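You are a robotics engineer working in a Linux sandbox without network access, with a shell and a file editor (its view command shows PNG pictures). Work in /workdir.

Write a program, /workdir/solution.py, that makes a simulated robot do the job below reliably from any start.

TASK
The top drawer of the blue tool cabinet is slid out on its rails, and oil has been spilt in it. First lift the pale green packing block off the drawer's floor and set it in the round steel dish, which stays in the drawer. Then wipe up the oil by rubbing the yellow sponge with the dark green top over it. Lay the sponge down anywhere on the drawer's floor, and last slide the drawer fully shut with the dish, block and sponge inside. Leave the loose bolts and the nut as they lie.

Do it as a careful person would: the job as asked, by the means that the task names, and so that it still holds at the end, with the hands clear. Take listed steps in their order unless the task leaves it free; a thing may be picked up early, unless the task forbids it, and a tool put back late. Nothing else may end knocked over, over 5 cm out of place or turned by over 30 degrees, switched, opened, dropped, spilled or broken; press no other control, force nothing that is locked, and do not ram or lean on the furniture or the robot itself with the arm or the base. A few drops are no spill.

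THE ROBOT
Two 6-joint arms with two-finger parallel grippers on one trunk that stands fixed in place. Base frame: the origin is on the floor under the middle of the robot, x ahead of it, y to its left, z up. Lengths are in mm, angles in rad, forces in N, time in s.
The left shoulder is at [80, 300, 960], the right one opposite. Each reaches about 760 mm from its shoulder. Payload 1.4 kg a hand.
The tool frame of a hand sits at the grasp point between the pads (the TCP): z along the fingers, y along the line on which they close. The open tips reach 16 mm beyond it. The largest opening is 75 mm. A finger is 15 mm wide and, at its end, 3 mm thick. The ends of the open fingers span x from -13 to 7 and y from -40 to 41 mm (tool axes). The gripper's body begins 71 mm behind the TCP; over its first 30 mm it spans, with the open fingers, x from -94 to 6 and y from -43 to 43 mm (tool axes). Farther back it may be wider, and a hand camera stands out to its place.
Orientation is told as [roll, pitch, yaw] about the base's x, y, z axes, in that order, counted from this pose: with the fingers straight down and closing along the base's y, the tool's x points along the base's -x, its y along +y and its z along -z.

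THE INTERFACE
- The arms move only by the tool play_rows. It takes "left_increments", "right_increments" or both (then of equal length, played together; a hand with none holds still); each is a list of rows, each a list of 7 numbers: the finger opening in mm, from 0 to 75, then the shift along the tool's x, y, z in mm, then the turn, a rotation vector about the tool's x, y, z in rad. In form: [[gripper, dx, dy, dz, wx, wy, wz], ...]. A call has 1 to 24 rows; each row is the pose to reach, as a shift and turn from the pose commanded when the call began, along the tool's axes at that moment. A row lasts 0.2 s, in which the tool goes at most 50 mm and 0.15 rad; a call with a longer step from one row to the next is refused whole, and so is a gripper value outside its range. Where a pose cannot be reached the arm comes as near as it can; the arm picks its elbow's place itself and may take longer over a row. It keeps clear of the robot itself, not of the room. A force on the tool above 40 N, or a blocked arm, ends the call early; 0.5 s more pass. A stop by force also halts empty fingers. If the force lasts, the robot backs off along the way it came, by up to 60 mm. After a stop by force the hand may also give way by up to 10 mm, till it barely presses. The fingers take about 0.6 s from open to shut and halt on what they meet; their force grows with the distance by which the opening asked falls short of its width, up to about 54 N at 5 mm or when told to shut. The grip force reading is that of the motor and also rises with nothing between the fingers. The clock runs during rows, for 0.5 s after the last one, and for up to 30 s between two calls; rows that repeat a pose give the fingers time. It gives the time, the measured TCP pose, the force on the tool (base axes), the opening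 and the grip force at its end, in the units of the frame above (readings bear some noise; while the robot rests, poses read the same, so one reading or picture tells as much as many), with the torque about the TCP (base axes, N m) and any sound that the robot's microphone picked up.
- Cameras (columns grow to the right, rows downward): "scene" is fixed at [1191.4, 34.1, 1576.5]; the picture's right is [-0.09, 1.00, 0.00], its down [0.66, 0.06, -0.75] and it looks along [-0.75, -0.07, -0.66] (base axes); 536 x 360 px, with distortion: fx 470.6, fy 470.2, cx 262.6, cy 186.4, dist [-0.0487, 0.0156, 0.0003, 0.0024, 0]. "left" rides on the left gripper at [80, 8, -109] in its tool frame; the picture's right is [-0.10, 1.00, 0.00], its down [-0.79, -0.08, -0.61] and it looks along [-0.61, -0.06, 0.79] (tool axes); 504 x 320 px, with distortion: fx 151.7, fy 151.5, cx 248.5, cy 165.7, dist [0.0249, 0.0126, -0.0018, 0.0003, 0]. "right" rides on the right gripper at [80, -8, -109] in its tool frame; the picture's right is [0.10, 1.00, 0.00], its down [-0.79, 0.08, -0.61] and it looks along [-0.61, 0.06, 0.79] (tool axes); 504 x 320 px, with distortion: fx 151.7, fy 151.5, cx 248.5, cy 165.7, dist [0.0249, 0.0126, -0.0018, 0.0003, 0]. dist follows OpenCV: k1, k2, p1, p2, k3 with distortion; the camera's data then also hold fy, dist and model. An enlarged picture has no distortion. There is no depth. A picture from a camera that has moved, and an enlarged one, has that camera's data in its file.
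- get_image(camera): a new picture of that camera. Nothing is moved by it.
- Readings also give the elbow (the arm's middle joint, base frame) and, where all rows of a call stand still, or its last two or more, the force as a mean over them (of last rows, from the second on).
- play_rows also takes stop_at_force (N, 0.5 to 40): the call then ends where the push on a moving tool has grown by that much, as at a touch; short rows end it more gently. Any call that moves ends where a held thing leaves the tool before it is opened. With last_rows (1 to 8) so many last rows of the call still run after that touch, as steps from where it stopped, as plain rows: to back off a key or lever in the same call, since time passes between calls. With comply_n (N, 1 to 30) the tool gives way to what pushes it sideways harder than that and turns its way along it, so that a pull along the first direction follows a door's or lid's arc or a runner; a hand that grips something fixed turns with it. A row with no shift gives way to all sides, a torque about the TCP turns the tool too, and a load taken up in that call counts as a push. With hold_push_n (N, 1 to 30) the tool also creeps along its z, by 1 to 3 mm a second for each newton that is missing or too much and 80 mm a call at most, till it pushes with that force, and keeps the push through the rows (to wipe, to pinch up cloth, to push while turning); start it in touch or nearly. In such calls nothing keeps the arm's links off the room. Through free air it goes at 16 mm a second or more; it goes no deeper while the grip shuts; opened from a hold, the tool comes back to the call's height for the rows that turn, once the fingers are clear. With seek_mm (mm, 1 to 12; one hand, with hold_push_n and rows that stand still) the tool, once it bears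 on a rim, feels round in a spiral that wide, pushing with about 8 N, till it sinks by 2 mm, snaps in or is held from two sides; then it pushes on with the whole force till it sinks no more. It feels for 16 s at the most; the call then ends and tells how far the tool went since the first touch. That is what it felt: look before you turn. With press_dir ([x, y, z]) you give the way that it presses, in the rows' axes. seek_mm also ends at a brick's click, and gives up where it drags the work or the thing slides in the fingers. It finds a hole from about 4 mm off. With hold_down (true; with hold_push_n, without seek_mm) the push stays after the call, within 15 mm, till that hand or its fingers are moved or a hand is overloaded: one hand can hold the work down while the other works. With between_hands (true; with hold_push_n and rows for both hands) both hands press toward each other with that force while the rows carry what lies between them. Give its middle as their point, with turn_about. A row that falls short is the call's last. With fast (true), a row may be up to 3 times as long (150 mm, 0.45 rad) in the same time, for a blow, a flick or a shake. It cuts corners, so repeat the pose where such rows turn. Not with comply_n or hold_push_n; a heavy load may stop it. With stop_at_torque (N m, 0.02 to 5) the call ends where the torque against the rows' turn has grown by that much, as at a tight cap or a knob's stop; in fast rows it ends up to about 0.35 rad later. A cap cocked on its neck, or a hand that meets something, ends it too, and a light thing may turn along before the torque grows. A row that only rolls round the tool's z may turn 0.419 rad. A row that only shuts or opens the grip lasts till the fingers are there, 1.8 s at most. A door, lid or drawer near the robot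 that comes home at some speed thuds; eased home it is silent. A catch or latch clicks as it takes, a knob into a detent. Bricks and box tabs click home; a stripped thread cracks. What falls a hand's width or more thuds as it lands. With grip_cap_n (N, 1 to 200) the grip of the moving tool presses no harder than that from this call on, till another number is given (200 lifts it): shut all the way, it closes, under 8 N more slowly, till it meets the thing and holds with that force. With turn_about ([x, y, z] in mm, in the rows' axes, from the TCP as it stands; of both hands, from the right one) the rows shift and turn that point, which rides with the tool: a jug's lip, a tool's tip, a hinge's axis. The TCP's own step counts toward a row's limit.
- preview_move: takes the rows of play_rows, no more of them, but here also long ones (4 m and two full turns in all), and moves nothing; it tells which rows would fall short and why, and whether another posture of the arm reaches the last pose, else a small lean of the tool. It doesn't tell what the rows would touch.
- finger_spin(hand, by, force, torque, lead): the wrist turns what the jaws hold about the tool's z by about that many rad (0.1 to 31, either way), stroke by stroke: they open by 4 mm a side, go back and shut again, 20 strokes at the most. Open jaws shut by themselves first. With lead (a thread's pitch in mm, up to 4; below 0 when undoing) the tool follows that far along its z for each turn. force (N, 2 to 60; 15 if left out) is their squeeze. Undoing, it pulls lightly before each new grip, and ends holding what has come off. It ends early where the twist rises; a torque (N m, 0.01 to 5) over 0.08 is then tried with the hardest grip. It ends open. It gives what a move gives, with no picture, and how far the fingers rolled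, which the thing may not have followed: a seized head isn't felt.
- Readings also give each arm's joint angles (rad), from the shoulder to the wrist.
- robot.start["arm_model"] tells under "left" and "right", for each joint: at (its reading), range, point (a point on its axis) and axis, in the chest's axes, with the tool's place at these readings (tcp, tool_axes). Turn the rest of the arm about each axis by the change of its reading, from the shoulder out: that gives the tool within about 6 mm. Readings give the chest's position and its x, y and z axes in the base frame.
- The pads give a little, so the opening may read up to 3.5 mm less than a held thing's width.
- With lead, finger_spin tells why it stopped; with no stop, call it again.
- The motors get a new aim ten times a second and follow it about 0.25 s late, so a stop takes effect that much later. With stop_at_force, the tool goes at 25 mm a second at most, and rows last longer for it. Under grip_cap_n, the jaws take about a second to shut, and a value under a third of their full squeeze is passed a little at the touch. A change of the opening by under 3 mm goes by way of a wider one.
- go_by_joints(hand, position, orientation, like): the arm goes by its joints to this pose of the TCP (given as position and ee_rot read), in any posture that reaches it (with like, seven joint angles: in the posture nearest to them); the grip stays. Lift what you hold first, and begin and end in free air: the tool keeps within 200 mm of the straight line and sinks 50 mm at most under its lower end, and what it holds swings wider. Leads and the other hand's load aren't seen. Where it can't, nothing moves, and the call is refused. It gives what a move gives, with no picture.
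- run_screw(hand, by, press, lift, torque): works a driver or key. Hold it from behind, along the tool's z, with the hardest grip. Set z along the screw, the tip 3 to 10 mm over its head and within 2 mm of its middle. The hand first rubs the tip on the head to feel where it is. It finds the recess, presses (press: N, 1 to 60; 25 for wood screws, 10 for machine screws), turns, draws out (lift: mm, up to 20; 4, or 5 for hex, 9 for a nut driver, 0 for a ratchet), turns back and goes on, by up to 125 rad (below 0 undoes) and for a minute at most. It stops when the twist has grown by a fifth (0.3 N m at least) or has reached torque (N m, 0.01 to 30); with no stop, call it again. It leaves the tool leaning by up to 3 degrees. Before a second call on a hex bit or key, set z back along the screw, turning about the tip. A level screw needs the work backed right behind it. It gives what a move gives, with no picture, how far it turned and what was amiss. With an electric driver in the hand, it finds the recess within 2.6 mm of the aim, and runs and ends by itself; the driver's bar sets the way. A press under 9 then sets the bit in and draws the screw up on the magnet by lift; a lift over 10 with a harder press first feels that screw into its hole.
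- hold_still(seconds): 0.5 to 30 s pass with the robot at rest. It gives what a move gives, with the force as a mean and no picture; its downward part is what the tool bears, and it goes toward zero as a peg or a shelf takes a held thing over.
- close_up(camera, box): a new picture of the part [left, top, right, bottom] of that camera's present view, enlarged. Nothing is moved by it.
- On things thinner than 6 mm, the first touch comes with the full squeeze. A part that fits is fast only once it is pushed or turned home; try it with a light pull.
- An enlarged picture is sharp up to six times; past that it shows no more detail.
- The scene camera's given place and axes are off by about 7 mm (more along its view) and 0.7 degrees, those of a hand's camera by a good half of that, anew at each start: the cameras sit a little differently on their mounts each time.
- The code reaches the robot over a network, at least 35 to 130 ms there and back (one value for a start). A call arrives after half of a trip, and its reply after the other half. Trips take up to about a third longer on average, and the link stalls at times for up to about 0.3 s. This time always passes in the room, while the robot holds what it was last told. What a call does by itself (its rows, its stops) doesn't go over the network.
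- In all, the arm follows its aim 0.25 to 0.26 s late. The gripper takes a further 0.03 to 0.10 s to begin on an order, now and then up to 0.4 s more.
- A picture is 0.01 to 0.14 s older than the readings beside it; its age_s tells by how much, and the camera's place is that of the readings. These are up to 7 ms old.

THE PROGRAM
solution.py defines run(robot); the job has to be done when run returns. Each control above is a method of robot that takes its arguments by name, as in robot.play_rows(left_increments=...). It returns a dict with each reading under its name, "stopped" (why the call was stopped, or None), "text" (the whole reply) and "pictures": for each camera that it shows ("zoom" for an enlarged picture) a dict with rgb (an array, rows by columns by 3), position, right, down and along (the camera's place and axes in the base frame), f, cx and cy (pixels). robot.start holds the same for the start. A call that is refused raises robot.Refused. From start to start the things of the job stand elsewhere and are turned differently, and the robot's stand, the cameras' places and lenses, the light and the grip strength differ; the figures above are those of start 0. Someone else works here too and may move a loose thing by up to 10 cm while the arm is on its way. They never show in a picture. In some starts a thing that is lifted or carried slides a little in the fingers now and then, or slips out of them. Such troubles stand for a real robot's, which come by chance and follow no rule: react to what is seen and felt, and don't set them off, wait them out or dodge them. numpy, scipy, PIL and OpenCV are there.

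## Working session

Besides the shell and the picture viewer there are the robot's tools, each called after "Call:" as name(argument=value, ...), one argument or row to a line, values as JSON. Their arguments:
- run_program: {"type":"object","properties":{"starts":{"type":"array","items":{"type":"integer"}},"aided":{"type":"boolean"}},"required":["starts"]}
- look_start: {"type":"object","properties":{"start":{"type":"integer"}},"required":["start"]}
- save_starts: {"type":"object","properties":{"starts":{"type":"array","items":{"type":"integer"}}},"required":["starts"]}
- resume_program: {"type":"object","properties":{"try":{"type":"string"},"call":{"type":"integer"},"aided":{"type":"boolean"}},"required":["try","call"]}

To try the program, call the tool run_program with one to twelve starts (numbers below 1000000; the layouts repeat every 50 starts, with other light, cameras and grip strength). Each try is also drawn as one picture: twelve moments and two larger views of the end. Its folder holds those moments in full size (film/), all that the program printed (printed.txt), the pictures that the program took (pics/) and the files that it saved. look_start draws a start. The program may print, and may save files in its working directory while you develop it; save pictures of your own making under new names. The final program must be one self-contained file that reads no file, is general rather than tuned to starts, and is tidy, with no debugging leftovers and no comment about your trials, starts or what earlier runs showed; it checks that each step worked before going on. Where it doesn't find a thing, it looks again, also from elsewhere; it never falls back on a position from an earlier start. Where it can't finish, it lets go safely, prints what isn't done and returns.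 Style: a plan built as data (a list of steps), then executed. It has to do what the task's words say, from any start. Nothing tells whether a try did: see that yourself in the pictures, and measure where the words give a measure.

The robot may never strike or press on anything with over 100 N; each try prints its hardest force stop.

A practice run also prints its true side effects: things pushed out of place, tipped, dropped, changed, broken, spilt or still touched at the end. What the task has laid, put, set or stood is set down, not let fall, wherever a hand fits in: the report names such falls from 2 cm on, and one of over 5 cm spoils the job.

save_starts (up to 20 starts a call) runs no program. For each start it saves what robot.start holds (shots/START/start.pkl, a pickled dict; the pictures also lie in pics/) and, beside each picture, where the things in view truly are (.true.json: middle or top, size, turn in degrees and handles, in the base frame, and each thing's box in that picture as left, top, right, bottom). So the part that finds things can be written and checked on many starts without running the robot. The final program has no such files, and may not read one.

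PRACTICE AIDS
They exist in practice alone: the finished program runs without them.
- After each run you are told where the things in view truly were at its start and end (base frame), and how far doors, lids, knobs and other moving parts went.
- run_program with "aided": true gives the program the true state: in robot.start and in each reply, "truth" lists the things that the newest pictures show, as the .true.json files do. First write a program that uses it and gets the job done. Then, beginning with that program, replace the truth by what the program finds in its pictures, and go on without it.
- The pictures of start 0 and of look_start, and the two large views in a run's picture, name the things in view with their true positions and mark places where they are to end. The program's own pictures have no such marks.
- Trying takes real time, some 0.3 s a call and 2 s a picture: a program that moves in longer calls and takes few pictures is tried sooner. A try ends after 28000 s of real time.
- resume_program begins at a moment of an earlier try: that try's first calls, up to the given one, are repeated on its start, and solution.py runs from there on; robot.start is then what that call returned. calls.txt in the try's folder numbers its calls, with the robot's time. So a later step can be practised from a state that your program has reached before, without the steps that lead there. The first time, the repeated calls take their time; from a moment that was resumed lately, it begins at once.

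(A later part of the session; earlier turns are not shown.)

Call:
run_program(
  starts=[12,39,10,26,27,35,4,40],
)

```text
start 12: the program ran to its end; ended at 782 s after 336 calls; force stops 0; side effects: none; picture: runs/022_start12/film.png
truly, at the start (base frame, mm): packing block middle [461.0, 141.0, 803.0], turned 148.0 degrees; steel parts dish middle [513.0, 303.0, 816.0], turned -109.0 degrees; sponge middle [569.0, -152.0, 811.0]; top tool cabinet drawer inside top [606.0, 90.0, 795.0], turned -90.0 degrees; top tool cabinet drawer middle [505.0, 90.0, 838.0], slid to 375.0 (shut 0.0, open 375.0); bolt middle [682.0, 180.0, 803.0], turned -86.0 degrees; nut middle [669.0, 41.0, 799.0], turned -70.0 degrees; bolt middle [667.0, -125.0, 803.0], turned -61.0 degrees; index card middle [880.0, 250.0, 961.0], turned -90.0 degrees
truly, at the end (base frame, mm): packing block middle [516.0, 293.0, 817.0], turned -118.0 degrees; steel parts dish middle [514.0, 303.0, 816.0], turned -109.0 degrees; sponge middle [506.0, -61.0, 811.0]; top tool cabinet drawer inside top [606.0, 90.0, 795.0], turned -90.0 degrees; top tool cabinet drawer middle [506.0, 90.0, 838.0], slid to 374.5 (shut 0.0, open 375.0)
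truly, parts that move: top tool cabinet drawer slides from 0 (shut) to 375 (open) mm: 375 at the start, 374.5 to 375 on the way, 374.5 at the end; third tool cabinet drawer slides from 0 (shut) to 375 (open) mm: 0 at the start, 0 to 0 on the way, 0 at the end
Trying to set the packing block in the dish: the hand's camera doesn't show the block
Trying to set the packing block in the dish: the hand's camera doesn't show the block
Trying to wipe up the oil and lay the sponge down: no hand has room to take the sponge
Trying to wipe up the oil and lay the sponge down: no hand has room to take the sponge
Trying to wipe up the oil and lay the sponge down: no hand has room to take the sponge
Trying to wipe up the oil and lay the sponge down: there is no better place for the sponge
Trying to wipe up the oil and lay the sponge down: there is no better place for the sponge
Trying to wipe up the oil and lay the sponge down: there is no better place for the sponge
Trying to wipe up the oil and lay the sponge down: there is no better place for the sponge
Trying to wipe up the oil and lay the sponge down: there is no better place for the sponge
Not done: wipe up the oil and lay the sponge down; slide the drawer shut

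start 39: the program ran to its end; ended at 369 s after 163 calls; force stops 0; side effects: sponge was laid on the spill, not wiped over it; picture: runs/022_start39/film.png
truly, at the start (base frame, mm): packing block middle [436.0, -53.0, 803.0], turned 15.0 degrees; steel parts dish middle [387.0, 120.0, 816.0], turned 34.0 degrees; sponge middle [636.0, -231.0, 811.0]; top tool cabinet drawer inside top [577.0, -3.0, 795.0], turned -45.0 degrees; top tool cabinet drawer middle [506.0, -74.0, 838.0], slid to 375.0 (shut 0.0, open 375.0); index card middle [658.0, 304.0, 961.0], turned -45.0 degrees; rubber stamp middle [707.0, 467.0, 997.0], turned -45.0 degrees
truly, at the end (base frame, mm): packing block middle [392.0, 117.0, 817.0], turned 61.0 degrees; steel parts dish middle [387.0, 119.0, 816.0], turned 34.0 degrees; sponge middle [661.0, -218.0, 811.0]; top tool cabinet drawer inside top [577.0, -3.0, 795.0], turned -45.0 degrees; top tool cabinet drawer middle [506.0, -74.0, 838.0], slid to 375.0 (shut 0.0, open 375.0); index card middle [658.0, 304.0, 961.0], turned -45.0 degrees; bolt middle [568.0, 114.0, 803.0], turned -41.0 degrees; rubber stamp middle [707.0, 467.0, 997.0], turned -45.0 degrees
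truly, parts that move: top tool cabinet drawer slides from 0 (shut) to 375 (open) mm: 375 at the start, 374.9 to 375 on the way, 375 at the end
Trying to wipe up the oil and lay the sponge down: the sponge lies farther off than it seemed
Trying to wipe up the oil and lay the sponge down: the fingers missed the sponge
Trying to wipe up the oil and lay the sponge down: the fingers missed the sponge
Trying to wipe up the oil and lay the sponge down: the fingers missed the sponge
Trying to wipe up the oil and lay the sponge down: the sponge lies farther off than it seemed
Trying to wipe up the oil and lay the sponge down: no hand has room to take the sponge
Trying to wipe up the oil and lay the sponge down: no hand has room to take the sponge
Trying to wipe up the oil and lay the sponge down: no hand has room to take the sponge
Not done: wipe up the oil and lay the sponge down; slide the drawer shut

start 10: the program ran to its end; ended at 92 s after 23 calls; force stops 0; side effects: sponge was laid on the spill, not wiped over it; picture: runs/022_start10/film.png
truly, at the start (base frame, mm): packing block middle [459.0, 170.0, 803.0], turned -177.0 degrees; steel parts dish middle [520.0, 315.0, 816.0], turned 125.0 degrees; sponge middle [531.0, -149.0, 811.0]; top tool cabinet drawer inside top [606.0, 90.0, 795.0], turned -90.0 degrees; top tool cabinet drawer middle [505.0, 90.0, 838.0], slid to 375.0 (shut 0.0, open 375.0); bolt middle [682.0, 180.0, 803.0], turned -86.0 degrees; nut middle [669.0, 41.0, 799.0], turned -70.0 degrees; bolt middle [667.0, -125.0, 803.0], turned -61.0 degrees; index card middle [880.0, 250.0, 961.0], turned -90.0 degrees
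truly, at the end (base frame, mm): packing block middle [459.0, 170.0, 803.0], turned -177.0 degrees; steel parts dish middle [520.0, 315.0, 816.0], turned 125.0 degrees; sponge middle [531.0, -149.0, 811.0]; top tool cabinet drawer inside top [606.0, 90.0, 795.0], turned -90.0 degrees; top tool cabinet drawer middle [505.0, 90.0, 838.0], slid to 375.0 (shut 0.0, open 375.0)
truly, parts that move: top tool cabinet drawer slides from 0 (shut) to 375 (open) mm: 375 at the start, 375 to 375 on the way, 375 at the end
Trying to set the packing block in the dish: no hand has room to take the block
Trying to set the packing block in the dish: no hand has room to take the block
Trying to set the packing block in the dish: no hand has room to take the block
Trying to set the packing block in the dish: no hand has room to take the block
Trying to set the packing block in the dish: no hand has room to take the block
Trying to set the packing block in the dish: no hand has room to take the block
Trying to set the packing block in the dish: no hand has room to take the block
Trying to set the packing block in the dish: no hand has room to take the block
Not done: set the packing block in the dish; wipe up the oil and lay the sponge down; slide the drawer shut

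start 26: the program ran to its end; ended at 353 s after 174 calls; force stops 0; side effects: none; picture: runs/022_start26/film.png
truly, at the start (base frame, mm): packing block middle [502.0, 79.0, 803.0], turned -9.0 degrees; steel parts dish middle [651.0, 149.0, 816.0], turned 37.0 degrees; sponge middle [380.0, -217.0, 811.0]; top tool cabinet drawer inside top [563.0, -82.0, 795.0], turned -135.0 degrees; top tool cabinet drawer middle [492.0, -11.0, 838.0], slid to 375.0 (shut 0.0, open 375.0); bolt middle [454.0, -278.0, 803.0], turned -106.0 degrees; nut middle [573.0, -161.0, 799.0], turned -115.0 degrees; bolt middle [680.0, -73.0, 803.0], turned -131.0 degrees; plastic cup middle [735.0, -311.0, 1010.0], turned -135.0 degrees; second tool cabinet drawer middle [757.0, -276.0, 687.0], slid to 0.0 (shut 0.0, open 375.0)
truly, at the end (base frame, mm): packing block middle [647.0, 144.0, 817.0], turned 33.0 degrees; steel parts dish middle [651.0, 149.0, 816.0], turned 37.0 degrees; sponge middle [480.0, -57.0, 811.0]; top tool cabinet drawer inside top [563.0, -82.0, 795.0], turned -135.0 degrees; top tool cabinet drawer middle [492.0, -11.0, 838.0], slid to 374.5 (shut 0.0, open 375.0); bolt middle [454.0, -278.0, 803.0], turned -106.0 degrees; nut middle [573.0, -161.0, 799.0], turned -115.0 degrees
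truly, parts that move: top tool cabinet drawer slides from 0 (shut) to 375 (open) mm: 375 at the start, 374.5 to 375 on the way, 374.5 at the end; second tool cabinet drawer slides from 0 (shut) to 375 (open) mm: 0 at the start, 0 to 0 on the way, 0 at the end; third tool cabinet drawer slides from 0 (shut) to 375 (open) mm: 0 at the start, 0 to 0 on the way, 0 at the end
Trying to wipe up the oil and lay the sponge down: the oil's place is not to be seen
Trying to wipe up the oil and lay the sponge down: the oil's place is not to be seen
Trying to wipe up the oil and lay the sponge down: the oil's place is not to be seen
Trying to wipe up the oil and lay the sponge down: the oil's place is not to be seen
Trying to wipe up the oil and lay the sponge down: the oil's place is not to be seen
Trying to wipe up the oil and lay the sponge down: the oil's place is not to be seen
Trying to wipe up the oil and lay the sponge down: the oil's place is not to be seen
Trying to wipe up the oil and lay the sponge down: the oil's place is not to be seen
Not done: wipe up the oil and lay the sponge down; slide the drawer shut

start 27: the program ran to its end; ended at 365 s after 202 calls; force stops 0; side effects: sponge was laid on the spill, not wiped over it; picture: runs/022_start27/film.png
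truly, at the start (base frame, mm): packing block middle [510.0, 146.0, 803.0], turned -74.0 degrees; steel parts dish middle [672.0, 193.0, 816.0], turned 21.0 degrees; sponge middle [358.0, -148.0, 811.0]; top tool cabinet drawer inside top [563.0, -11.0, 795.0], turned -135.0 degrees; top tool cabinet drawer middle [492.0, 60.0, 838.0], slid to 375.0 (shut 0.0, open 375.0); bolt middle [454.0, -207.0, 803.0], turned -106.0 degrees; nut middle [573.0, -90.0, 799.0], turned -115.0 degrees
truly, at the end (base frame, mm): packing block middle [453.0, -54.0, 803.0], turned -77.0 degrees; steel parts dish middle [673.0, 192.0, 816.0], turned 21.0 degrees; sponge middle [358.0, -149.0, 811.0]; top tool cabinet drawer inside top [564.0, -12.0, 795.0], turned -135.0 degrees; top tool cabinet drawer middle [492.0, 59.0, 838.0], slid to 374.1 (shut 0.0, open 375.0); bolt middle [455.0, -208.0, 803.0], turned -106.0 degrees
truly, parts that move: top tool cabinet drawer slides from 0 (shut) to 375 (open) mm: 375 at the start, 374.1 to 375 on the way, 374.1 at the end
Trying to set the packing block in the dish: the left arm stopped: stopped in row 2 (left hand): the held thing left the tool; the commanded pose is now the measured one
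Trying to set the packing block in the dish: the left arm stopped: stopped in row 4 (left hand): the held thing left the tool; the commanded pose is now the measured one
Trying to set the packing block in the dish: the left arm stopped: stopped in row 6 (left hand): the held thing left the tool; the commanded pose is now the measured one
Trying to set the packing block in the dish: the left arm stopped: stopped in row 4 (left hand): the held thing left the tool; the commanded pose is now the measured one
Trying to set the packing block in the dish: the left arm stopped: stopped in row 6 (left hand): the held thing left the tool; the commanded pose is now the measured one
Trying to set the packing block in the dish: the left arm stopped: stopped in row 1 (left hand): the held thing left the tool; the commanded pose is now the measured one
Trying to set the packing block in the dish: the left arm stopped: stopped in row 6 (left hand): the held thing left the tool; the commanded pose is now the measured one
Trying to set the packing block in the dish: the left arm stopped: stopped in row 6 (left hand): the held thing left the tool; the commanded pose is now the measured one
Not done: set the packing block in the dish; wipe up the oil and lay the sponge down; slide the drawer shut

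start 35: the program ran to its end; ended at 939 s after 456 calls; force stops 0; side effects: sponge was laid on the spill, not wiped over it; picture: runs/022_start35/film.png
truly, at the start (base frame, mm): packing block middle [568.0, -13.0, 803.0], turned 159.0 degrees; steel parts dish middle [677.0, 66.0, 816.0], turned 121.0 degrees; sponge middle [437.0, -154.0, 811.0]; top tool cabinet drawer inside top [634.0, -153.0, 795.0], turned -135.0 degrees; top tool cabinet drawer middle [562.0, -82.0, 838.0], slid to 375.0 (shut 0.0, open 375.0); bolt middle [525.0, -348.0, 803.0], turned -106.0 degrees; nut middle [643.0, -232.0, 799.0], turned -115.0 degrees; bolt middle [751.0, -143.0, 803.0], turned -131.0 degrees; plastic cup middle [806.0, -382.0, 1010.0], turned -135.0 degrees; second tool cabinet drawer middle [828.0, -347.0, 687.0], slid to 0.0 (shut 0.0, open 375.0)
truly, at the end (base frame, mm): packing block middle [530.0, -200.0, 803.0], turned -110.0 degrees; steel parts dish middle [678.0, 66.0, 816.0], turned 121.0 degrees; sponge middle [437.0, -154.0, 811.0]; top tool cabinet drawer inside top [634.0, -153.0, 795.0], turned -135.0 degrees; top tool cabinet drawer middle [563.0, -82.0, 838.0], slid to 374.7 (shut 0.0, open 375.0); bolt middle [521.0, -371.0, 803.0], turned -95.0 degrees
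truly, parts that move: top tool cabinet drawer slides from 0 (shut) to 375 (open) mm: 375 at the start, 373.3 to 375 on the way, 374.7 at the end; second tool cabinet drawer slides from 0 (shut) to 375 (open) mm: 0 at the start, 0 to 0 on the way, 0 at the end; third tool cabinet drawer slides from 0 (shut) to 375 (open) mm: 0 at the start, 0 to 0 on the way, 0 at the end
Trying to set the packing block in the dish: the fingers missed the block
Trying to set the packing block in the dish: the hand's camera doesn't show the block
Trying to set the packing block in the dish: no hand has room to take the block
Trying to set the packing block in the dish: no hand has room to take the block
Trying to set the packing block in the dish: no hand has room to take the block
Trying to set the packing block in the dish: no hand has room to take the block
Trying to set the packing block in the dish: no hand has room to take the block
Trying to set the packing block in the dish: the fingers didn't get down beside the block
Not done: set the packing block in the dish; wipe up the oil and lay the sponge down; slide the drawer shut

start 4: the program ran to its end; ended at 430 s after 166 calls; force stops 0; side effects: none; picture: runs/022_start4/film.png
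truly, at the start (base frame, mm): packing block middle [501.0, -64.0, 803.0], turned 92.0 degrees; steel parts dish middle [412.0, 79.0, 816.0], turned -145.0 degrees; sponge middle [680.0, -136.0, 811.0]; top tool cabinet drawer inside top [648.0, -3.0, 795.0], turned -45.0 degrees; top tool cabinet drawer middle [577.0, -74.0, 838.0], slid to 375.0 (shut 0.0, open 375.0); bolt middle [638.0, 115.0, 803.0], turned -41.0 degrees; index card middle [728.0, 304.0, 961.0], turned -45.0 degrees; rubber stamp middle [778.0, 467.0, 997.0], turned -45.0 degrees; nut middle [727.0, 7.0, 799.0], turned -25.0 degrees
truly, at the end (base frame, mm): packing block middle [421.0, 75.0, 817.0], turned 66.0 degrees; steel parts dish middle [412.0, 79.0, 816.0], turned -145.0 degrees; sponge middle [665.0, 19.0, 827.0]; top tool cabinet drawer inside top [648.0, -3.0, 795.0], turned -45.0 degrees; top tool cabinet drawer middle [577.0, -74.0, 838.0], slid to 374.6 (shut 0.0, open 375.0)
truly, parts that move: top tool cabinet drawer slides from 0 (shut) to 375 (open) mm: 375 at the start, 374.6 to 375 on the way, 374.6 at the end; second tool cabinet drawer slides from 0 (shut) to 375 (open) mm: 0 at the start, 0 to 0 on the way, 0 at the end
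Trying to wipe up the oil and lay the sponge down: there is no better place for the sponge
Trying to wipe up the oil and lay the sponge down: there is no better place for the sponge
Trying to wipe up the oil and lay the sponge down: there is no better place for the sponge
Trying to wipe up the oil and lay the sponge down: the sponge is not to be seen
Trying to wipe up the oil and lay the sponge down: there is no better place for the sponge
Trying to wipe up the oil and lay the sponge down: there is no better place for the sponge
Trying to wipe up the oil and lay the sponge down: there is no better place for the sponge
Trying to wipe up the oil and lay the sponge down: there is no better place for the sponge
Not done: wipe up the oil and lay the sponge down; slide the drawer shut

start 40: the program ran to its end; ended at 231 s after 73 calls; force stops 0; side effects: sponge was laid on the spill, not wiped over it; picture: runs/022_start40/film.png
truly, at the start (base frame, mm): packing block middle [441.0, -40.0, 803.0], turned -133.0 degrees; steel parts dish middle [422.0, 111.0, 816.0], turned -136.0 degrees; sponge middle [648.0, -257.0, 811.0]; top tool cabinet drawer inside top [577.0, -3.0, 795.0], turned -45.0 degrees; top tool cabinet drawer middle [506.0, -74.0, 838.0], slid to 375.0 (shut 0.0, open 375.0); bolt middle [568.0, 115.0, 803.0], turned -41.0 degrees; index card middle [658.0, 304.0, 961.0], turned -45.0 degrees
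truly, at the end (base frame, mm): packing block middle [423.0, 111.0, 817.0], turned 10.0 degrees; steel parts dish middle [422.0, 111.0, 816.0], turned -136.0 degrees; sponge middle [648.0, -257.0, 811.0]; top tool cabinet drawer inside top [577.0, -3.0, 795.0], turned -45.0 degrees; top tool cabinet drawer middle [506.0, -74.0, 838.0], slid to 374.9 (shut 0.0, open 375.0); index card middle [658.0, 304.0, 961.0], turned -45.0 degrees; bolt middle [568.0, 115.0, 803.0], turned -41.0 degrees; rubber stamp middle [707.0, 467.0, 997.0], turned -45.0 degrees
truly, parts that move: top tool cabinet drawer slides from 0 (shut) to 375 (open) mm: 375 at the start, 374.8 to 375 on the way, 374.9 at the end
Trying to wipe up the oil and lay the sponge down: no hand has room to take the sponge
Trying to wipe up the oil and lay the sponge down: no hand has room to take the sponge
Trying to wipe up the oil and lay the sponge down: no hand has room to take the sponge
Trying to wipe up the oil and lay the sponge down: no hand has room to take the sponge
Trying to wipe up the oil and lay the sponge down: no hand has room to take the sponge
Trying to wipe up the oil and lay the sponge down: no hand has room to take the sponge
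Trying to wipe up the oil and lay the sponge down: no hand has room to take the sponge
Trying to wipe up the oil and lay the sponge down: no hand has room to take the sponge
Not done: wipe up the oil and lay the sponge down; slide the drawer shut
```

```bash
cd /workdir/runs; grep -v "   play\| view \|register\| slid" 022_start12/log.txt | cut -c1-170 | head -120
```

```text
[13]  mount left [4.1, -1.6, 3.1]
[25]  mount right [1.3, 5.4, 0.6]
[25]  find dish [90, -215, 0]
[25]  find block ([147, -52, 0], -33, -0.0)
[25]  find sponge ([37, 239, 0], -61, -0.0)
[25]  find dish [90, -215, 0]
[25]  find block ([147, -52, 0], -34, -0.0)
[25]  find sponge ([37, 239, 0], -61, -0.0)
[25] plan_block_hold 1.3s left [-11, 0, 19] tilt 12 roll 1 skew 6 54.0 ease -48.4
[25]  oil 1386 ([49, -46], [127, 50]) [[-74, -100, 30], [-62, 45, 10], [-59, 209, 29]]
[25] plan_pinch 1.9s left [16, 5, 26] tilt 17 roll -13 skew 30 75.0 ease 14.9
[25] plan_lay 3.7s [39, -72, 26] tilt 17 roll -13 ease 8.9
[40]  find block ([145, -50, 0], -33, -2.1)
[44]  find block ([147, -52, 0], -33, 1.5)
[77]  find dish [91, -215, 0]
[77]  find block ([54, -59, 0], 10, 0.0)
[77]  find sponge ([37, 239, 0], -61, -0.0)
[77] plan_block_hold 1.9s left [7, 0, 18] tilt 16 roll -0 skew 6 54.0 ease 7.9
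[86]  find block ([49, -60, 0], 10, 1.4)
[94]  find block ([52, -60, 0], 10, 3.8)
[99]  find block None
[99] PRINT Trying to set the packing block in the dish: the hand's camera doesn't show the block
[107]  find dish [91, -215, 0]
[107]  find block ([54, -58, 0], 10, 0.0)
[107]  find sponge ([37, 239, 0], -62, -0.0)
[107] plan_block_hold 1.8s left [7, 0, 19] tilt 17 roll -0 skew 10 54.0 ease 7.6
[115]  find block ([57, -55, 0], 10, -4.3)
[120]  find block None
[120] PRINT Trying to set the packing block in the dish: the hand's camera doesn't show the block
[127]  find dish [91, -215, 0]
[127]  find block ([54, -59, 0], 11, 0.0)
[127]  find sponge ([38, 239, 0], -61, -0.0)
[127] plan_block_hold 1.7s left [7, 0, 18] tilt 16 roll -0 skew 7 54.0 ease 3.3
[127]  oil 1572 ([33, -26], [131, 52]) [[-74, -101, 29], [-62, 45, 10], [-59, 209, 29]]
[127] plan_pinch 2.1s left [1, -2, 19] tilt 27 roll -1 skew 27 75.0 ease 15.0
[127] plan_lay 4.1s [-7, -123, 19] tilt 27 roll -1 ease 11.6
[141]  find block ([54, -60, 0], 10, 0.3)
[145]  find block ([48, -64, 0], 11, 2.6)
[150]  find block ([57, -60, 0], 11, -0.4)
[151]  find block ([55, -58, 0], 10, -0.8)
[180]  find dish [91, -215, 0]
[180]  find block ([4, -128, 0], -17, -0.0)
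[180]  find sponge ([37, 239, 0], -61, -0.0)
[180] plan_block_hold 1.7s left [0, 0, 19] tilt 28 roll 0 skew 3 54.0 ease 15.0
[189]  find block ([2, -119, 0], -18, -3.9)
[192]  find block ([4, -129, 0], -18, 1.5)
[204] plan_block_place 0.5s [91, -215, 33] tilt 27 roll 1 ease 15.0
[209]  find dish [100, -224, 0]
[225]  find dish [85, -211, 0]
[225]  find block ([93, -218, 0], 49, 0.0)
[225]  find block ([90, -207, 0], 48, 0.0)
[225]  find sponge ([37, 239, 0], -61, -0.0)
[225]  find dish [85, -211, 0]
[225]  find block ([93, -218, 0], 49, 0.0)
[225]  find block ([90, -207, 0], 48, 0.0)
[225]  find sponge ([38, 240, 0], -60, -0.0)
[225]  oil 2264 ([-15, -118], [115, 52]) [[-75, -101, 29], [-62, 45, 10], [-49, 190, 7], [-67, 220, 16]]
[225] plan_sponge_hold 4.8s left [12, 1, 27] tilt 49 roll 8 skew 2 75.0 ease -44.2
[225]  oil 2264 ([-15, -118], [115, 52]) [[-75, -101, 29], [-62, 45, 10], [-49, 190, 7], [-67, 220, 16]]
[225] plan_pinch 2.7s right [2, 1, 29] tilt 20 roll -6 skew 2 75.0 ease 15.0
[225] plan_lay 6.3s [25, 126, 29] tilt 20 roll -6 ease 6.0
[250]  find sponge ([42, 240, 0], -69, -2.7)
[253]  find sponge ([40, 239, 0], -69, 2.8)
[279]  find dish [85, -211, 0]
[279]  find block ([93, -218, 0], 49, 0.0)
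[279]  find block ([90, -207, 0], 48, 0.0)
[279]  find sponge ([26, 127, 0], -27, -0.0)
[279] plan_sponge_hold 4.6s left [-1, 1, 25] tilt 46 roll 4 skew 0 75.0 ease -19.8
[279]  oil 2161 ([-15, -118], [111, 52]) [[-75, -101, 29], [-62, 45, 10], [-50, 189, 7], [-67, 220, 16]]
[279] plan_pinch 2.4s left [6, 0, 22] tilt 45 roll 0 skew 2 75.0 ease 15.0
[279] plan_lay 5.5s [0, -8, 22] tilt 45 roll 0 ease 15.0
[301]  find sponge ([40, 129, 0], -28, -7.8)
[309]  find sponge ([25, 127, 0], -29, 2.2)
[334]  find dish [99, -211, 0]
[334]  find block ([93, -218, 0], 49, 0.0)
[334]  find block ([90, -207, 0], 48, 0.0)
[334]  find sponge ([-2, -2, 0], -24, -0.0)
[334] plan_sponge_hold 3.9s left [-6, 1, 27] tilt 38 roll 6 skew 1 75.0 ease -13.8
[334]  oil 2208 ([-17, -120], [111, 52]) [[-75, -101, 29], [-63, 45, 10], [-49, 191, 8], [-66, 219, 15]]
[334] plan_pinch 2.3s left [8, 1, 23] tilt 34 roll 0 skew 0 75.0 ease 15.0
[334] plan_lay 4.6s [78, 99, 23] tilt 34 roll 0 ease 15.0
[352]  find sponge ([-3, -3, 0], -26, 0.8)
[355]  find sponge ([-3, -4, 0], -25, 1.6)
[379]  find dish [99, -210, 0]
[379]  find block ([93, -218, 0], 49, 0.0)
[379]  find block ([90, -207, 0], 48, 0.0)
[379]  find sponge ([71, 104, 0], -65, -0.0)
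[379] PRINT Trying to wipe up the oil and lay the sponge down: no hand has room to take the sponge
[379]  find dish [99, -210, 0]
[379]  find block ([93, -218, 0], 49, 0.0)
[379]  find block ([90, -207, 0], 48, 0.0)
[379]  find sponge ([71, 104, 0], -64, -0.0)
[379]  oil 2171 ([-15, -118], [111, 52]) [[-75, -101, 29], [-62, 45, 10], [-59, 208, 28]]
[379] plan_sponge_hold 4.3s left [-5, 1, 28] tilt 39 roll 8 skew 1 75.0 ease -11.8
[379]  oil 2171 ([-15, -118], [111, 52]) [[-75, -101, 29], [-62, 45, 10], [-59, 208, 28]]
[379] plan_pinch 2.4s left [8, 0, 23] tilt 33 roll 0 skew 4 75.0 ease 15.0
[379] plan_lay 5.5s [4, -21, 23] tilt 33 roll 0 ease 15.0
[400]  find sponge ([76, 106, 0], -66, -1.9)
[406]  find sponge ([70, 104, 0], -65, 0.8)
[432]  find dish [84, -209, 0]
[432]  find block ([93, -218, 0], 49, 0.0)
[432]  find block ([90, -207, 0], 48, 0.0)
[432]  find sponge ([-1, -15, 0], -25, -0.0)
[432] plan_sponge_hold 4.3s left [-17, -1, 28] tilt 31 roll 7 skew 2 75.0 ease -11.7
[432]  oil 2203 ([-17, -120], [111, 52]) [[-75, -100, 30], [-63, 45, 11], [-60, 208, 28]]
[432] plan_pinch 2.3s left [-5, 0, 25] tilt 47 roll 5 skew 5 75.0 ease 15.0
[432] plan_lay 4.4s [53, 93, 25] tilt 47 roll 5 ease 15.0
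[450]  find sponge ([-2, -15, 0], -27, -2.5)
[453]  find sponge ([-2, -18, 0], -27, 1.6)
[455]  find sponge ([-1, -15, 0], -27, -0.4)
[480]  find dish [99, -211, 0]
[480]  find block ([93, -218, 0], 49, 0.0)
[480]  find block ([90, -207, 0], 48, 0.0)
[480]  find sponge ([47, 93, 0], -51, -0.0)
[480] plan_sponge_hold 2.6s left [-6, 2, 28] tilt 39 roll 8 skew 2 75.0 ease -11.7
[480]  oil 2172 ([-15, -118], [111, 52]) [[-75, -101, 29], [-63, 45, 11], [-60, 208, 28]]
[480] plan_pinch 1.4s left [8, 1, 24] tilt 34 roll 1 skew 2 75.0 ease 15.0
[480] plan_lay 3.3s [-5, -19, 24] tilt 34 roll 1 ease 14.8
[494]  find sponge ([49, 99, 0], -52, 0.7)
[496]  find sponge ([48, 93, 0], -52, 1.4)
```

View /workdir/runs/022_start12/film.png

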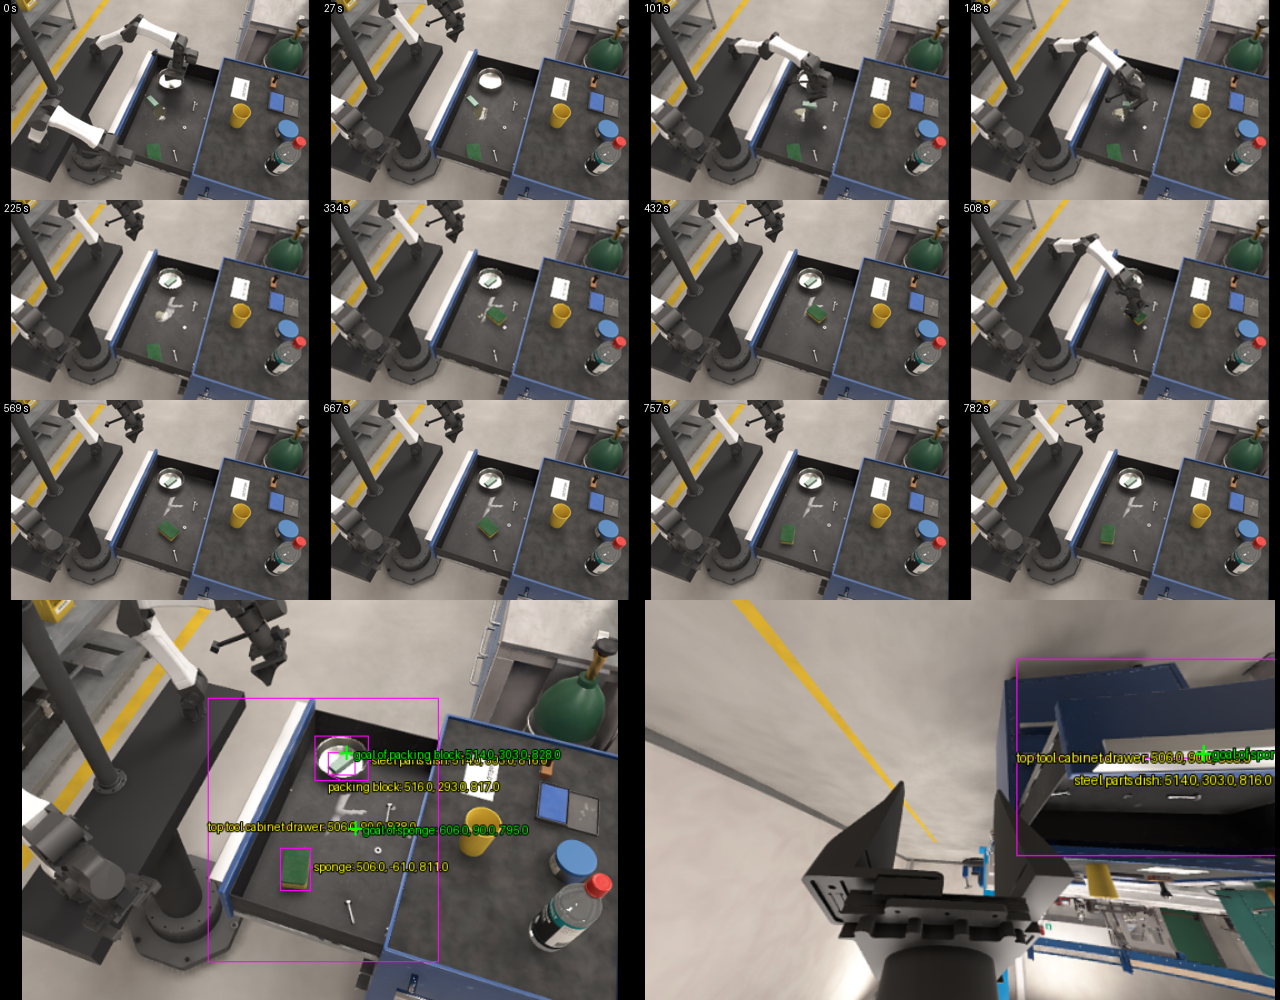

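```bash
cd /workdir/runs; f(){ echo "== $1"; grep -v "   play\| view \|register\| slid\|find dish\|mount" 022_start$1/log.txt | awk '{k=$0; sub(/^\[[0-9]*\]/,"",k); if(!(k in s)){s[k]=1; print}}' | cut -c1-150 | head -$2; }; f 39 42; f 10 8; f 40 22
```

```text
== 39
[22]  find block ([137, -65, 0], -32, -0.0)
[22]  find sponge ([121, 203, 0], 12, -0.0)
[22]  find block ([136, -65, 0], -32, -0.0)
[22] plan_block_hold 1.1s right [4, 0, 18] tilt 6 roll 1 skew 10 54.0 ease -50.3
[22]  oil 1422 ([49, -48], [129, 50]) []
[22] plan_pinch 1.4s left [3, 6, 27] tilt 35 roll 13 skew 24 75.0 ease 15.0
[22] plan_lay 2.7s [30, -92, 27] tilt 35 roll 13 ease 14.9
[38]  find block ([119, -56, 0], -33, -8.8)
[43]  find block ([134, -65, 0], -32, 0.8)
[80]  find block ([22, -62, 0], 72, -0.0)
[80] plan_block_hold 1.5s left [4, 0, 19] tilt 27 roll 0 skew 1 54.0 ease 15.0
[88]  find block ([32, -74, 0], 72, 2.1)
[93]  find block ([21, -56, 0], 72, 3.1)
[95]  find block ([21, -62, 0], 72, 1.0)
[107] plan_block_place 0.4s [45, -222, 33] tilt 26 roll -0 ease 15.0
[131]  find block ([58, -228, 0], 16, -0.0)
[131]  find block ([48, -213, 0], 16, -0.0)
[131]  find block ([59, -229, 0], 16, -0.0)
[131]  oil 1271 ([31, -16], [137, 54]) []
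[131] plan_sponge_hold 3.0s right [-16, 1, 25] tilt 40 roll -3 skew 1 75.0 ease -55.8
[131] plan_pinch 1.7s right [21, 25, 32] tilt 19 roll -11 skew 57 75.0 ease 9.0
[131] plan_lay 4.1s [44, -55, 32] tilt 19 roll -11 ease 15.0
[149]  find sponge ([102, 201, 0], 11, -24.0)
[149] PRINT Trying to wipe up the oil and lay the sponge down: the sponge lies farther off than it seemed
[160]  find block ([59, -228, 0], 16, -0.0)
[160]  oil 1173 ([39, -16], [137, 54]) []
[160] plan_sponge_hold 3.3s right [1, 1, 27] tilt 39 roll -6 skew 1 75.0 ease -59.7
[160] plan_pinch 1.7s right [1, 26, 38] tilt 36 roll -22 skew 45 75.0 ease 11.2
[160] plan_lay 4.3s [61, -11, 38] tilt 36 roll -22 ease 14.5
[177]  find sponge ([122, 198, 0], 11, -2.7)
[181]  find sponge ([124, 205, 0], 10, 0.1)
[183]  find sponge ([122, 203, 0], 10, -0.1)
[196] PRINT Trying to wipe up the oil and lay the sponge down: the fingers missed the sponge
[207]  find block ([59, -229, 0], 15, -0.0)
[207]  find sponge ([113, 210, 0], 6, -0.0)
[207]  oil 765 ([55, -6], [119, 52]) []
[207] plan_sponge_hold 4.4s right [-4, 1, 27] tilt 40 roll -6 skew 4 75.0 ease -54.6
[207] plan_pinch 2.3s right [-24, 16, 38] tilt 36 roll -22 skew 44 75.0 ease 4.0
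[207] plan_lay 6.4s [91, -19, 38] tilt 36 roll -22 ease 15.0
[228]  find sponge ([110, 208, 0], 4, -1.5)
[241]  find sponge ([113, 215, 0], 4, -1.3)
[246]  find sponge ([113, 211, 0], 4, 0.4)
== 10
[24]  find block ([147, -85, 0], 5, -0.0)
[24]  find sponge ([76, 233, 0], 47, -0.0)
[24]  find block ([147, -85, 0], 3, -0.0)
[24]  find sponge ([76, 233, 0], 46, -0.0)
[24] plan_block_hold 1.1s left [-8, 0, 20] tilt 15 roll -1 skew 10 54.0 ease -38.2
[24]  oil 1283 ([53, -48], [125, 44]) [[-72, -111, 35], [-60, 38, 10], [-50, 188, 18]]
[24] plan_pinch 1.9s left [-9, 2, 25] tilt 21 roll -9 skew 20 75.0 ease -10.0
[24] plan_lay 3.3s [96, -1, 25] tilt 21 roll -9 ease 13.5
== 40
[22]  find block ([125, -71, 0], 4, -0.0)
[22]  find sponge ([133, 232, 0], 0, -0.0)
[22]  find block ([124, -71, 0], 4, -0.0)
[22]  find sponge ([134, 231, 0], -1, -0.0)
[22] plan_block_hold 1.4s left [0, 1, 19] tilt 31 roll 1 skew 10 54.0 ease 5.7
[22]  oil 1391 ([51, -44], [129, 44]) [[-65, -102, 15], [-59, 49, 11], [-54, 218, 27]]
[22] plan_pinch 1.7s left [4, 3, 22] tilt 32 roll 8 skew 6 58.0 ease 15.0
[22] plan_lay 3.4s [-20, -67, 22] tilt 32 roll 8 ease 15.0
[40]  find block ([125, -71, 0], 1, -14.3)
[43]  find block ([123, -70, 0], 1, 1.5)
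[76]  find block ([-25, -43, 0], 81, -0.0)
[76]  find sponge ([133, 231, 0], -1, -0.0)
[76] plan_block_hold 1.9s left [8, 1, 18] tilt 29 roll 0 skew 10 54.0 ease 12.7
[86]  find block ([-19, -46, 0], 81, 3.3)
[94]  find block ([-26, -44, 0], 81, 0.5)
[106] plan_block_place 0.4s [36, -194, 33] tilt 29 roll 0 ease 15.0
[127]  find block ([39, -190, 0], -34, -0.0)
[127]  find block ([32, -191, 0], -35, 0.0)
[127]  find block ([32, -191, 0], -34, 0.0)
[127]  oil 1128 ([47, -18], [139, 54]) [[-66, -103, 13], [-59, 49, 11], [-54, 218, 27]]
[127] plan_sponge_hold 3.6s right [-8, 1, 28] tilt 38 roll -7 skew 3 75.0 ease -55.9
[127] plan_pinch 1.9s right [-17, 23, 39] tilt 34 roll -23 skew 45 75.0 ease -1.9
```

```bash
cd /workdir/runs; f(){ echo "== $1"; grep -v "   play\| view \|register\| slid\|find dish\|mount" 022_start$1/log.txt | awk '{k=$0; sub(/^\[[0-9]*\]/,"",k); if(!(k in s)){s[k]=1; print}}' | cut -c1-150 | head -$2; }; f 26 45; f 27 36
```

```text
== 26
[24]  find block ([156, -70, 0], 37, -0.0)
[24]  find sponge ([31, 230, 0], 63, -0.0)
[24]  find block ([156, -70, 0], 36, -0.0)
[24]  find sponge ([31, 230, 0], 62, -0.0)
[24] plan_block_hold 1.1s left [4, 0, 19] tilt 26 roll -0 skew 2 54.0 ease -56.7
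[24]  oil 1716 ([45, -54], [131, 52]) [[-87, -118, 8], [-85, -74, 24], [-67, 58, 10], [-71, 233, 22]]
[24] plan_pinch 2.0s right [17, -7, 28] tilt 39 roll 15 skew 40 75.0 ease 4.0
[24] plan_lay 3.0s [-18, -50, 28] tilt 39 roll 15 ease 13.6
[40]  find block ([172, -69, 0], 32, -5.0)
[46]  find block ([157, -66, 0], 28, -2.0)
[48]  find block ([158, -71, 0], 29, -0.7)
[80]  find block ([-2, -48, 0], 40, -0.0)
[80] plan_block_hold 2.2s left [-12, 1, 18] tilt 44 roll -0 skew 9 54.0 ease 8.9
[91]  find block ([12, -41, 0], 39, 3.9)
[97]  find block ([-4, -54, 0], 40, 0.3)
[99]  find block ([-3, -48, 0], 40, 0.2)
[111] plan_block_place 0.5s [107, -220, 33] tilt 47 roll -3 ease 15.0
[117] plan_block_place 0.5s [107, -204, 33] tilt 46 roll -1 ease 15.0
[139]  find block None
[139] plan_survey 0.4s [49, 30, 92] tilt 18 roll 0 ease 45.0
[152] plan_survey 0.4s [68, -144, 120] tilt 29 roll 24 ease 45.0
[168]  find block ([101, -218, 0], 77, 5.1)
[168]  find block ([103, -220, 0], 78, 11.6)
[168]  oil 468 ([55, -12], [103, 32]) [[-87, -117, 8], [-85, -74, 24], [-68, 58, 10], [-71, 234, 22]]
[168] plan_sponge_hold 4.0s right [-1, -1, 28] tilt 20 roll 5 skew 0 75.0 ease 13.3
[178]  find sponge ([23, 234, 0], 58, -6.3)
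[180]  find sponge ([30, 231, 0], 58, 2.2)
[193] plan_wipe 2 [73, -35, 28] [89, 55, 28] tilt 20 roll 5 ease 13.3
[238] plan_lay 0.8s [102, 85, 28] tilt 20 roll 5 ease 15.0
[257]  find sponge ([74, 45, 0], -30, -0.0)
[257] plan_survey 0.4s [50, 41, 94] tilt 16 roll -1 ease 45.0
[269] PRINT Trying to wipe up the oil and lay the sponge down: the oil's place is not to be seen
[269]  find sponge ([74, 45, 0], -30, 0.0)
[269] plan_survey 0.5s [48, 38, 93] tilt 16 roll -1 ease 45.0
[281] plan_survey 0.3s [50, 41, 94] tilt 16 roll -1 ease 45.0
[292]  find block ([63, -184, 0], 14, 0.0)
[292]  find block ([68, -196, 0], 14, 0.0)
[329]  find block ([63, -175, 0], 31, 0.0)
[341]  find block ([55, -198, 0], -65, 0.0)
[341]  find block ([60, -210, 0], -66, 0.0)
== 27
[22]  find block ([149, -74, 0], -30, -0.0)
[22]  find sponge ([50, 246, 0], 48, -0.0)
[22]  find block ([150, -74, 0], -28, -0.0)
[22] plan_block_hold 1.3s left [1, 1, 18] tilt 34 roll 1 skew 5 54.0 ease -55.8
[22]  oil 1477 ([51, -48], [127, 48]) []
[22] plan_pinch 1.6s right [-8, 5, 28] tilt 32 roll 13 skew 7 75.0 ease 7.8
[22] plan_lay 3.1s [12, 71, 28] tilt 32 roll 13 ease 13.7
[39]  find block ([156, -78, 0], -27, 4.6)
[44]  find block ([147, -73, 0], -28, 0.8)
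[46]  find block ([149, -74, 0], -28, 0.4)
[78]  find block ([14, 58, 0], -40, -0.0)
[78] plan_block_hold 1.5s left [6, 0, 18] tilt 42 roll 0 skew 1 54.0 ease 15.0
[89]  find block ([11, 67, 0], -44, -6.4)
[91]  find block ([16, 60, 0], -44, -3.1)
[96]  find block ([14, 59, 0], -44, -0.5)
[108] PRINT Trying to set the packing block in the dish: the left arm stopped: stopped in row 2 (left hand): the held thing left the tool; the command
[123]  find block ([34, 82, 0], -43, -0.0)
[123] plan_block_hold 1.5s left [5, 0, 18] tilt 37 roll 0 skew 1 54.0 ease 15.0
[132]  find block ([32, 83, 0], -46, 3.8)
[135]  find block ([36, 82, 0], -47, -0.7)
[146] PRINT Trying to set the packing block in the dish: the left arm stopped: stopped in row 4 (left hand): the held thing left the tool; the command
[163]  find block ([15, 69, 0], -36, -0.0)
[163]  find sponge ([50, 246, 0], 47, -0.0)
[163] plan_block_hold 1.5s left [6, 0, 18] tilt 36 roll -0 skew 6 54.0 ease 15.0
[173]  find block ([11, 69, 0], -44, 0.7)
[180]  find block ([16, 69, 0], -46, -1.2)
[191] PRINT Trying to set the packing block in the dish: the left arm stopped: stopped in row 6 (left hand): the held thing left the tool; the command
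[207]  find block ([3, 50, 0], -37, -0.0)
[207] plan_block_hold 1.7s left [9, 1, 17] tilt 44 roll -0 skew 5 54.0 ease 15.0
[218]  find block ([4, 49, 0], -43, -2.0)
[221]  find block ([4, 51, 0], -42, 1.1)
[249]  find block ([15, 61, 0], -34, -0.0)
[249] plan_block_hold 1.5s left [5, 1, 18] tilt 35 roll -0 skew 9 54.0 ease 15.0
[260]  find block ([14, 61, 0], -37, 1.8)
[262]  find block ([15, 63, 0], -37, 1.4)
[275] PRINT Trying to set the packing block in the dish: the left arm stopped: stopped in row 1 (left hand): the held thing left the tool; the command
```

```bash
cd /workdir/runs; grep "play\|PRINT\|mount" 022_start27/log.txt | awk -F'[][]' '{t=$2+0; if((t>=46&&t<=80)||(t>=96&&t<=112)||(t>=136&&t<=148)||t<23) print}' | cut -c1-150; echo; grep "play\|PRINT" 022_start26/log.txt | awk -F'[][]' '{t=$2+0; if((t>=99&&t<=112)) print}' | cut -c1-150
```

```text
[3]    play l 8   [412, -44, 135] err [1, 2, -4] w 74.9 F [-1, 1, -3] 
[5]    play l 7   [479, -71, 240] err [0, 0, 4] w 74.9 F [0, 1, 0] 
[8]    play l 12   [404, -215, 432] err [2, 0, 0] w 0.0 F [2, 2, 4] 
[12]    play l 13   [481, -74, 237] err [1, -3, 1] w 74.9 F [1, 1, 1] 
[12]  mount left [2.4, 0.2, 1.8]
[14]    play r 8   [-7, 386, 135] err [2, 1, -4] w 74.9 F [-2, 0, -3] 
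[16]    play r 7   [-33, 453, 239] err [-2, -2, 4] w 74.9 F [0, 0, 1] 
[19]    play r 12   [-178, 380, 429] err [1, 1, 0] w 0.0 F [-1, -2, 1] 
[22]    play r 12   [-34, 452, 235] err [-3, -3, 0] w 74.9 F [2, -3, 2] 
[22]  mount right [-2.7, -3.8, -1.8]
[46]    play r 1   [147, -66, 54] err [2, 0, -1] w 74.9 F [7, 5, -1] 
[46]    play r 1   [145, -65, 55] err [0, 1, 0] w 74.9 F [8, 6, 0] 
[48]    play r 4   [145, -69, 48] err [0, -3, 12] w 74.9 F [-8, -5, 1] 
[50]    play r 4   [144, -68, 35] err [-1, -2, 3] w 74.9 F [-12, -7, 1] 
[51]    play r 1   [144, -67, 34] err [-1, -1, 2] w 74.9 F [-9, -6, 1] 
[53]    play r 7 push  [145, -70, 34] err [1, -2, 0] w 74.9 F [-2, -1, 5] 
[57]    play r 6  {'grip_cap_n': 5} [145, -73, 31] err [0, -4, -3] w 35.3 F [4, 1, 4] 
[66]    play r 40   [15, 71, 30] err [3, 0, -4] w 35.3 F [4, 2, -1] 
[67]    play r 1   [12, 75, 31] err [1, 3, -3] w 35.0 F [6, 2, 0] 
[70]    play r 6  {'grip_cap_n': 200} [11, 71, 32] err [-1, -4, 2] w 74.9 F [0, -1, 0] 
[72]    play r 8   [14, 81, 70] err [3, 10, -13] w 74.9 F [-2, 0, -4] 
[74]    play r 3   [9, 72, 82] err [-2, 1, 0] w 74.9 F [-5, -1, -1] 
[78]    play r 21   [-37, 455, 244] err [-3, -3, 3] w 74.9 F [4, 1, 3] 
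[96]    play l 1   [20, 55, 42] err [1, 1, -2] w 54.0 F [4, -2, 0] 
[98]    play l 4   [16, 53, 36] err [-3, -1, 11] w 54.0 F [-1, 2, 2] 
[99]    play l 3   [18, 53, 25] err [-1, 0, 3] w 54.0 F [2, -1, 2] 
[101]    play l 7 push  [16, 53, 19] err [-2, 0, -6] w 54.0 F [2, 0, 5] 
[103]    play l 7 push  [15, 53, 19] err [-1, 0, 0] w 53.6 F [8, -3, 6] 
[106]    play l 6  {'grip_cap_n': 20} [12, 53, 19] err [-3, 0, 0] w 37.6 F [-4, 3, 4] 
[108]    play l 6   [21, 53, 33] err [9, 0, -25] w 33.4 F [2, -1, -1] 
[108]    play l 4   [19, 53, 35] err [7, 0, -24] w 21.7 F [6, -4, 2] the left arm stopped: stopped in row 2 (left hand): the held thing left the tool;
[108] PRINT Trying to set the packing block in the dish: the left arm stopped: stopped in row 2 (left hand): the held thing left the tool; the command
[110]    play l 7 push  [14, 53, 33] err [-6, 0, -2] w 0.0 F [0, 0, 3] 
[137]    play l 4   [35, 80, 29] err [-2, 1, 3] w 54.3 F [-2, 1, 2] 
[138]    play l 2   [36, 79, 23] err [-1, 1, 0] w 54.3 F [2, -2, 4] 
[140]    play l 7 push  [36, 79, 22] err [0, 0, -1] w 54.3 F [3, -2, 5] 
[143]    play l 6  {'grip_cap_n': 20} [33, 79, 22] err [-3, 0, 0] w 37.6 F [-1, 0, 3] 
[145]    play l 6   [41, 79, 41] err [8, -1, -21] w 33.4 F [-6, 2, -3] 
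[146]    play l 4   [36, 78, 49] err [3, -1, -12] w 19.4 F [7, -4, 0] the left arm stopped: stopped in row 4 (left hand): the held thing left the tool
[146] PRINT Trying to set the packing block in the dish: the left arm stopped: stopped in row 4 (left hand): the held thing left the tool; the command
[148]    play l 7 push  [36, 79, 36] err [-1, 0, -13] w 0.0 F [0, 0, 2] 

[99]    play l 1   [9, -41, 43] err [1, 1, -1] w 53.6 F [-7, 4, 0] 
[101]    play l 4   [10, -41, 22] err [2, 0, -3] w 53.6 F [-10, 7, 1] 
[102]    play l 1   [5, -43, 23] err [-3, -1, 2] w 53.6 F [-2, 2, 1] 
[102]    play l 1   [9, -42, 18] err [1, -1, -3] w 53.6 F [-9, 7, 1] 
[103]    play l 1   [8, -41, 20] err [0, 0, -1] w 53.6 F [-1, 2, 0] 
[105]    play l 7 push  [4, -42, 15] err [-4, -1, -5] w 53.6 F [-3, 2, 3] 
[108]    play l 6  {'grip_cap_n': 20} [3, -42, 15] err [-1, -1, 0] w 38.7 F [-4, 3, 3] 
[110]    play l 6   [13, -39, 21] err [10, 3, -34] w 38.7 F [7, -4, -4] 
[111]    play l 6   [3, -43, 54] err [0, -1, -1] w 38.7 F [1, -1, -3] 
```

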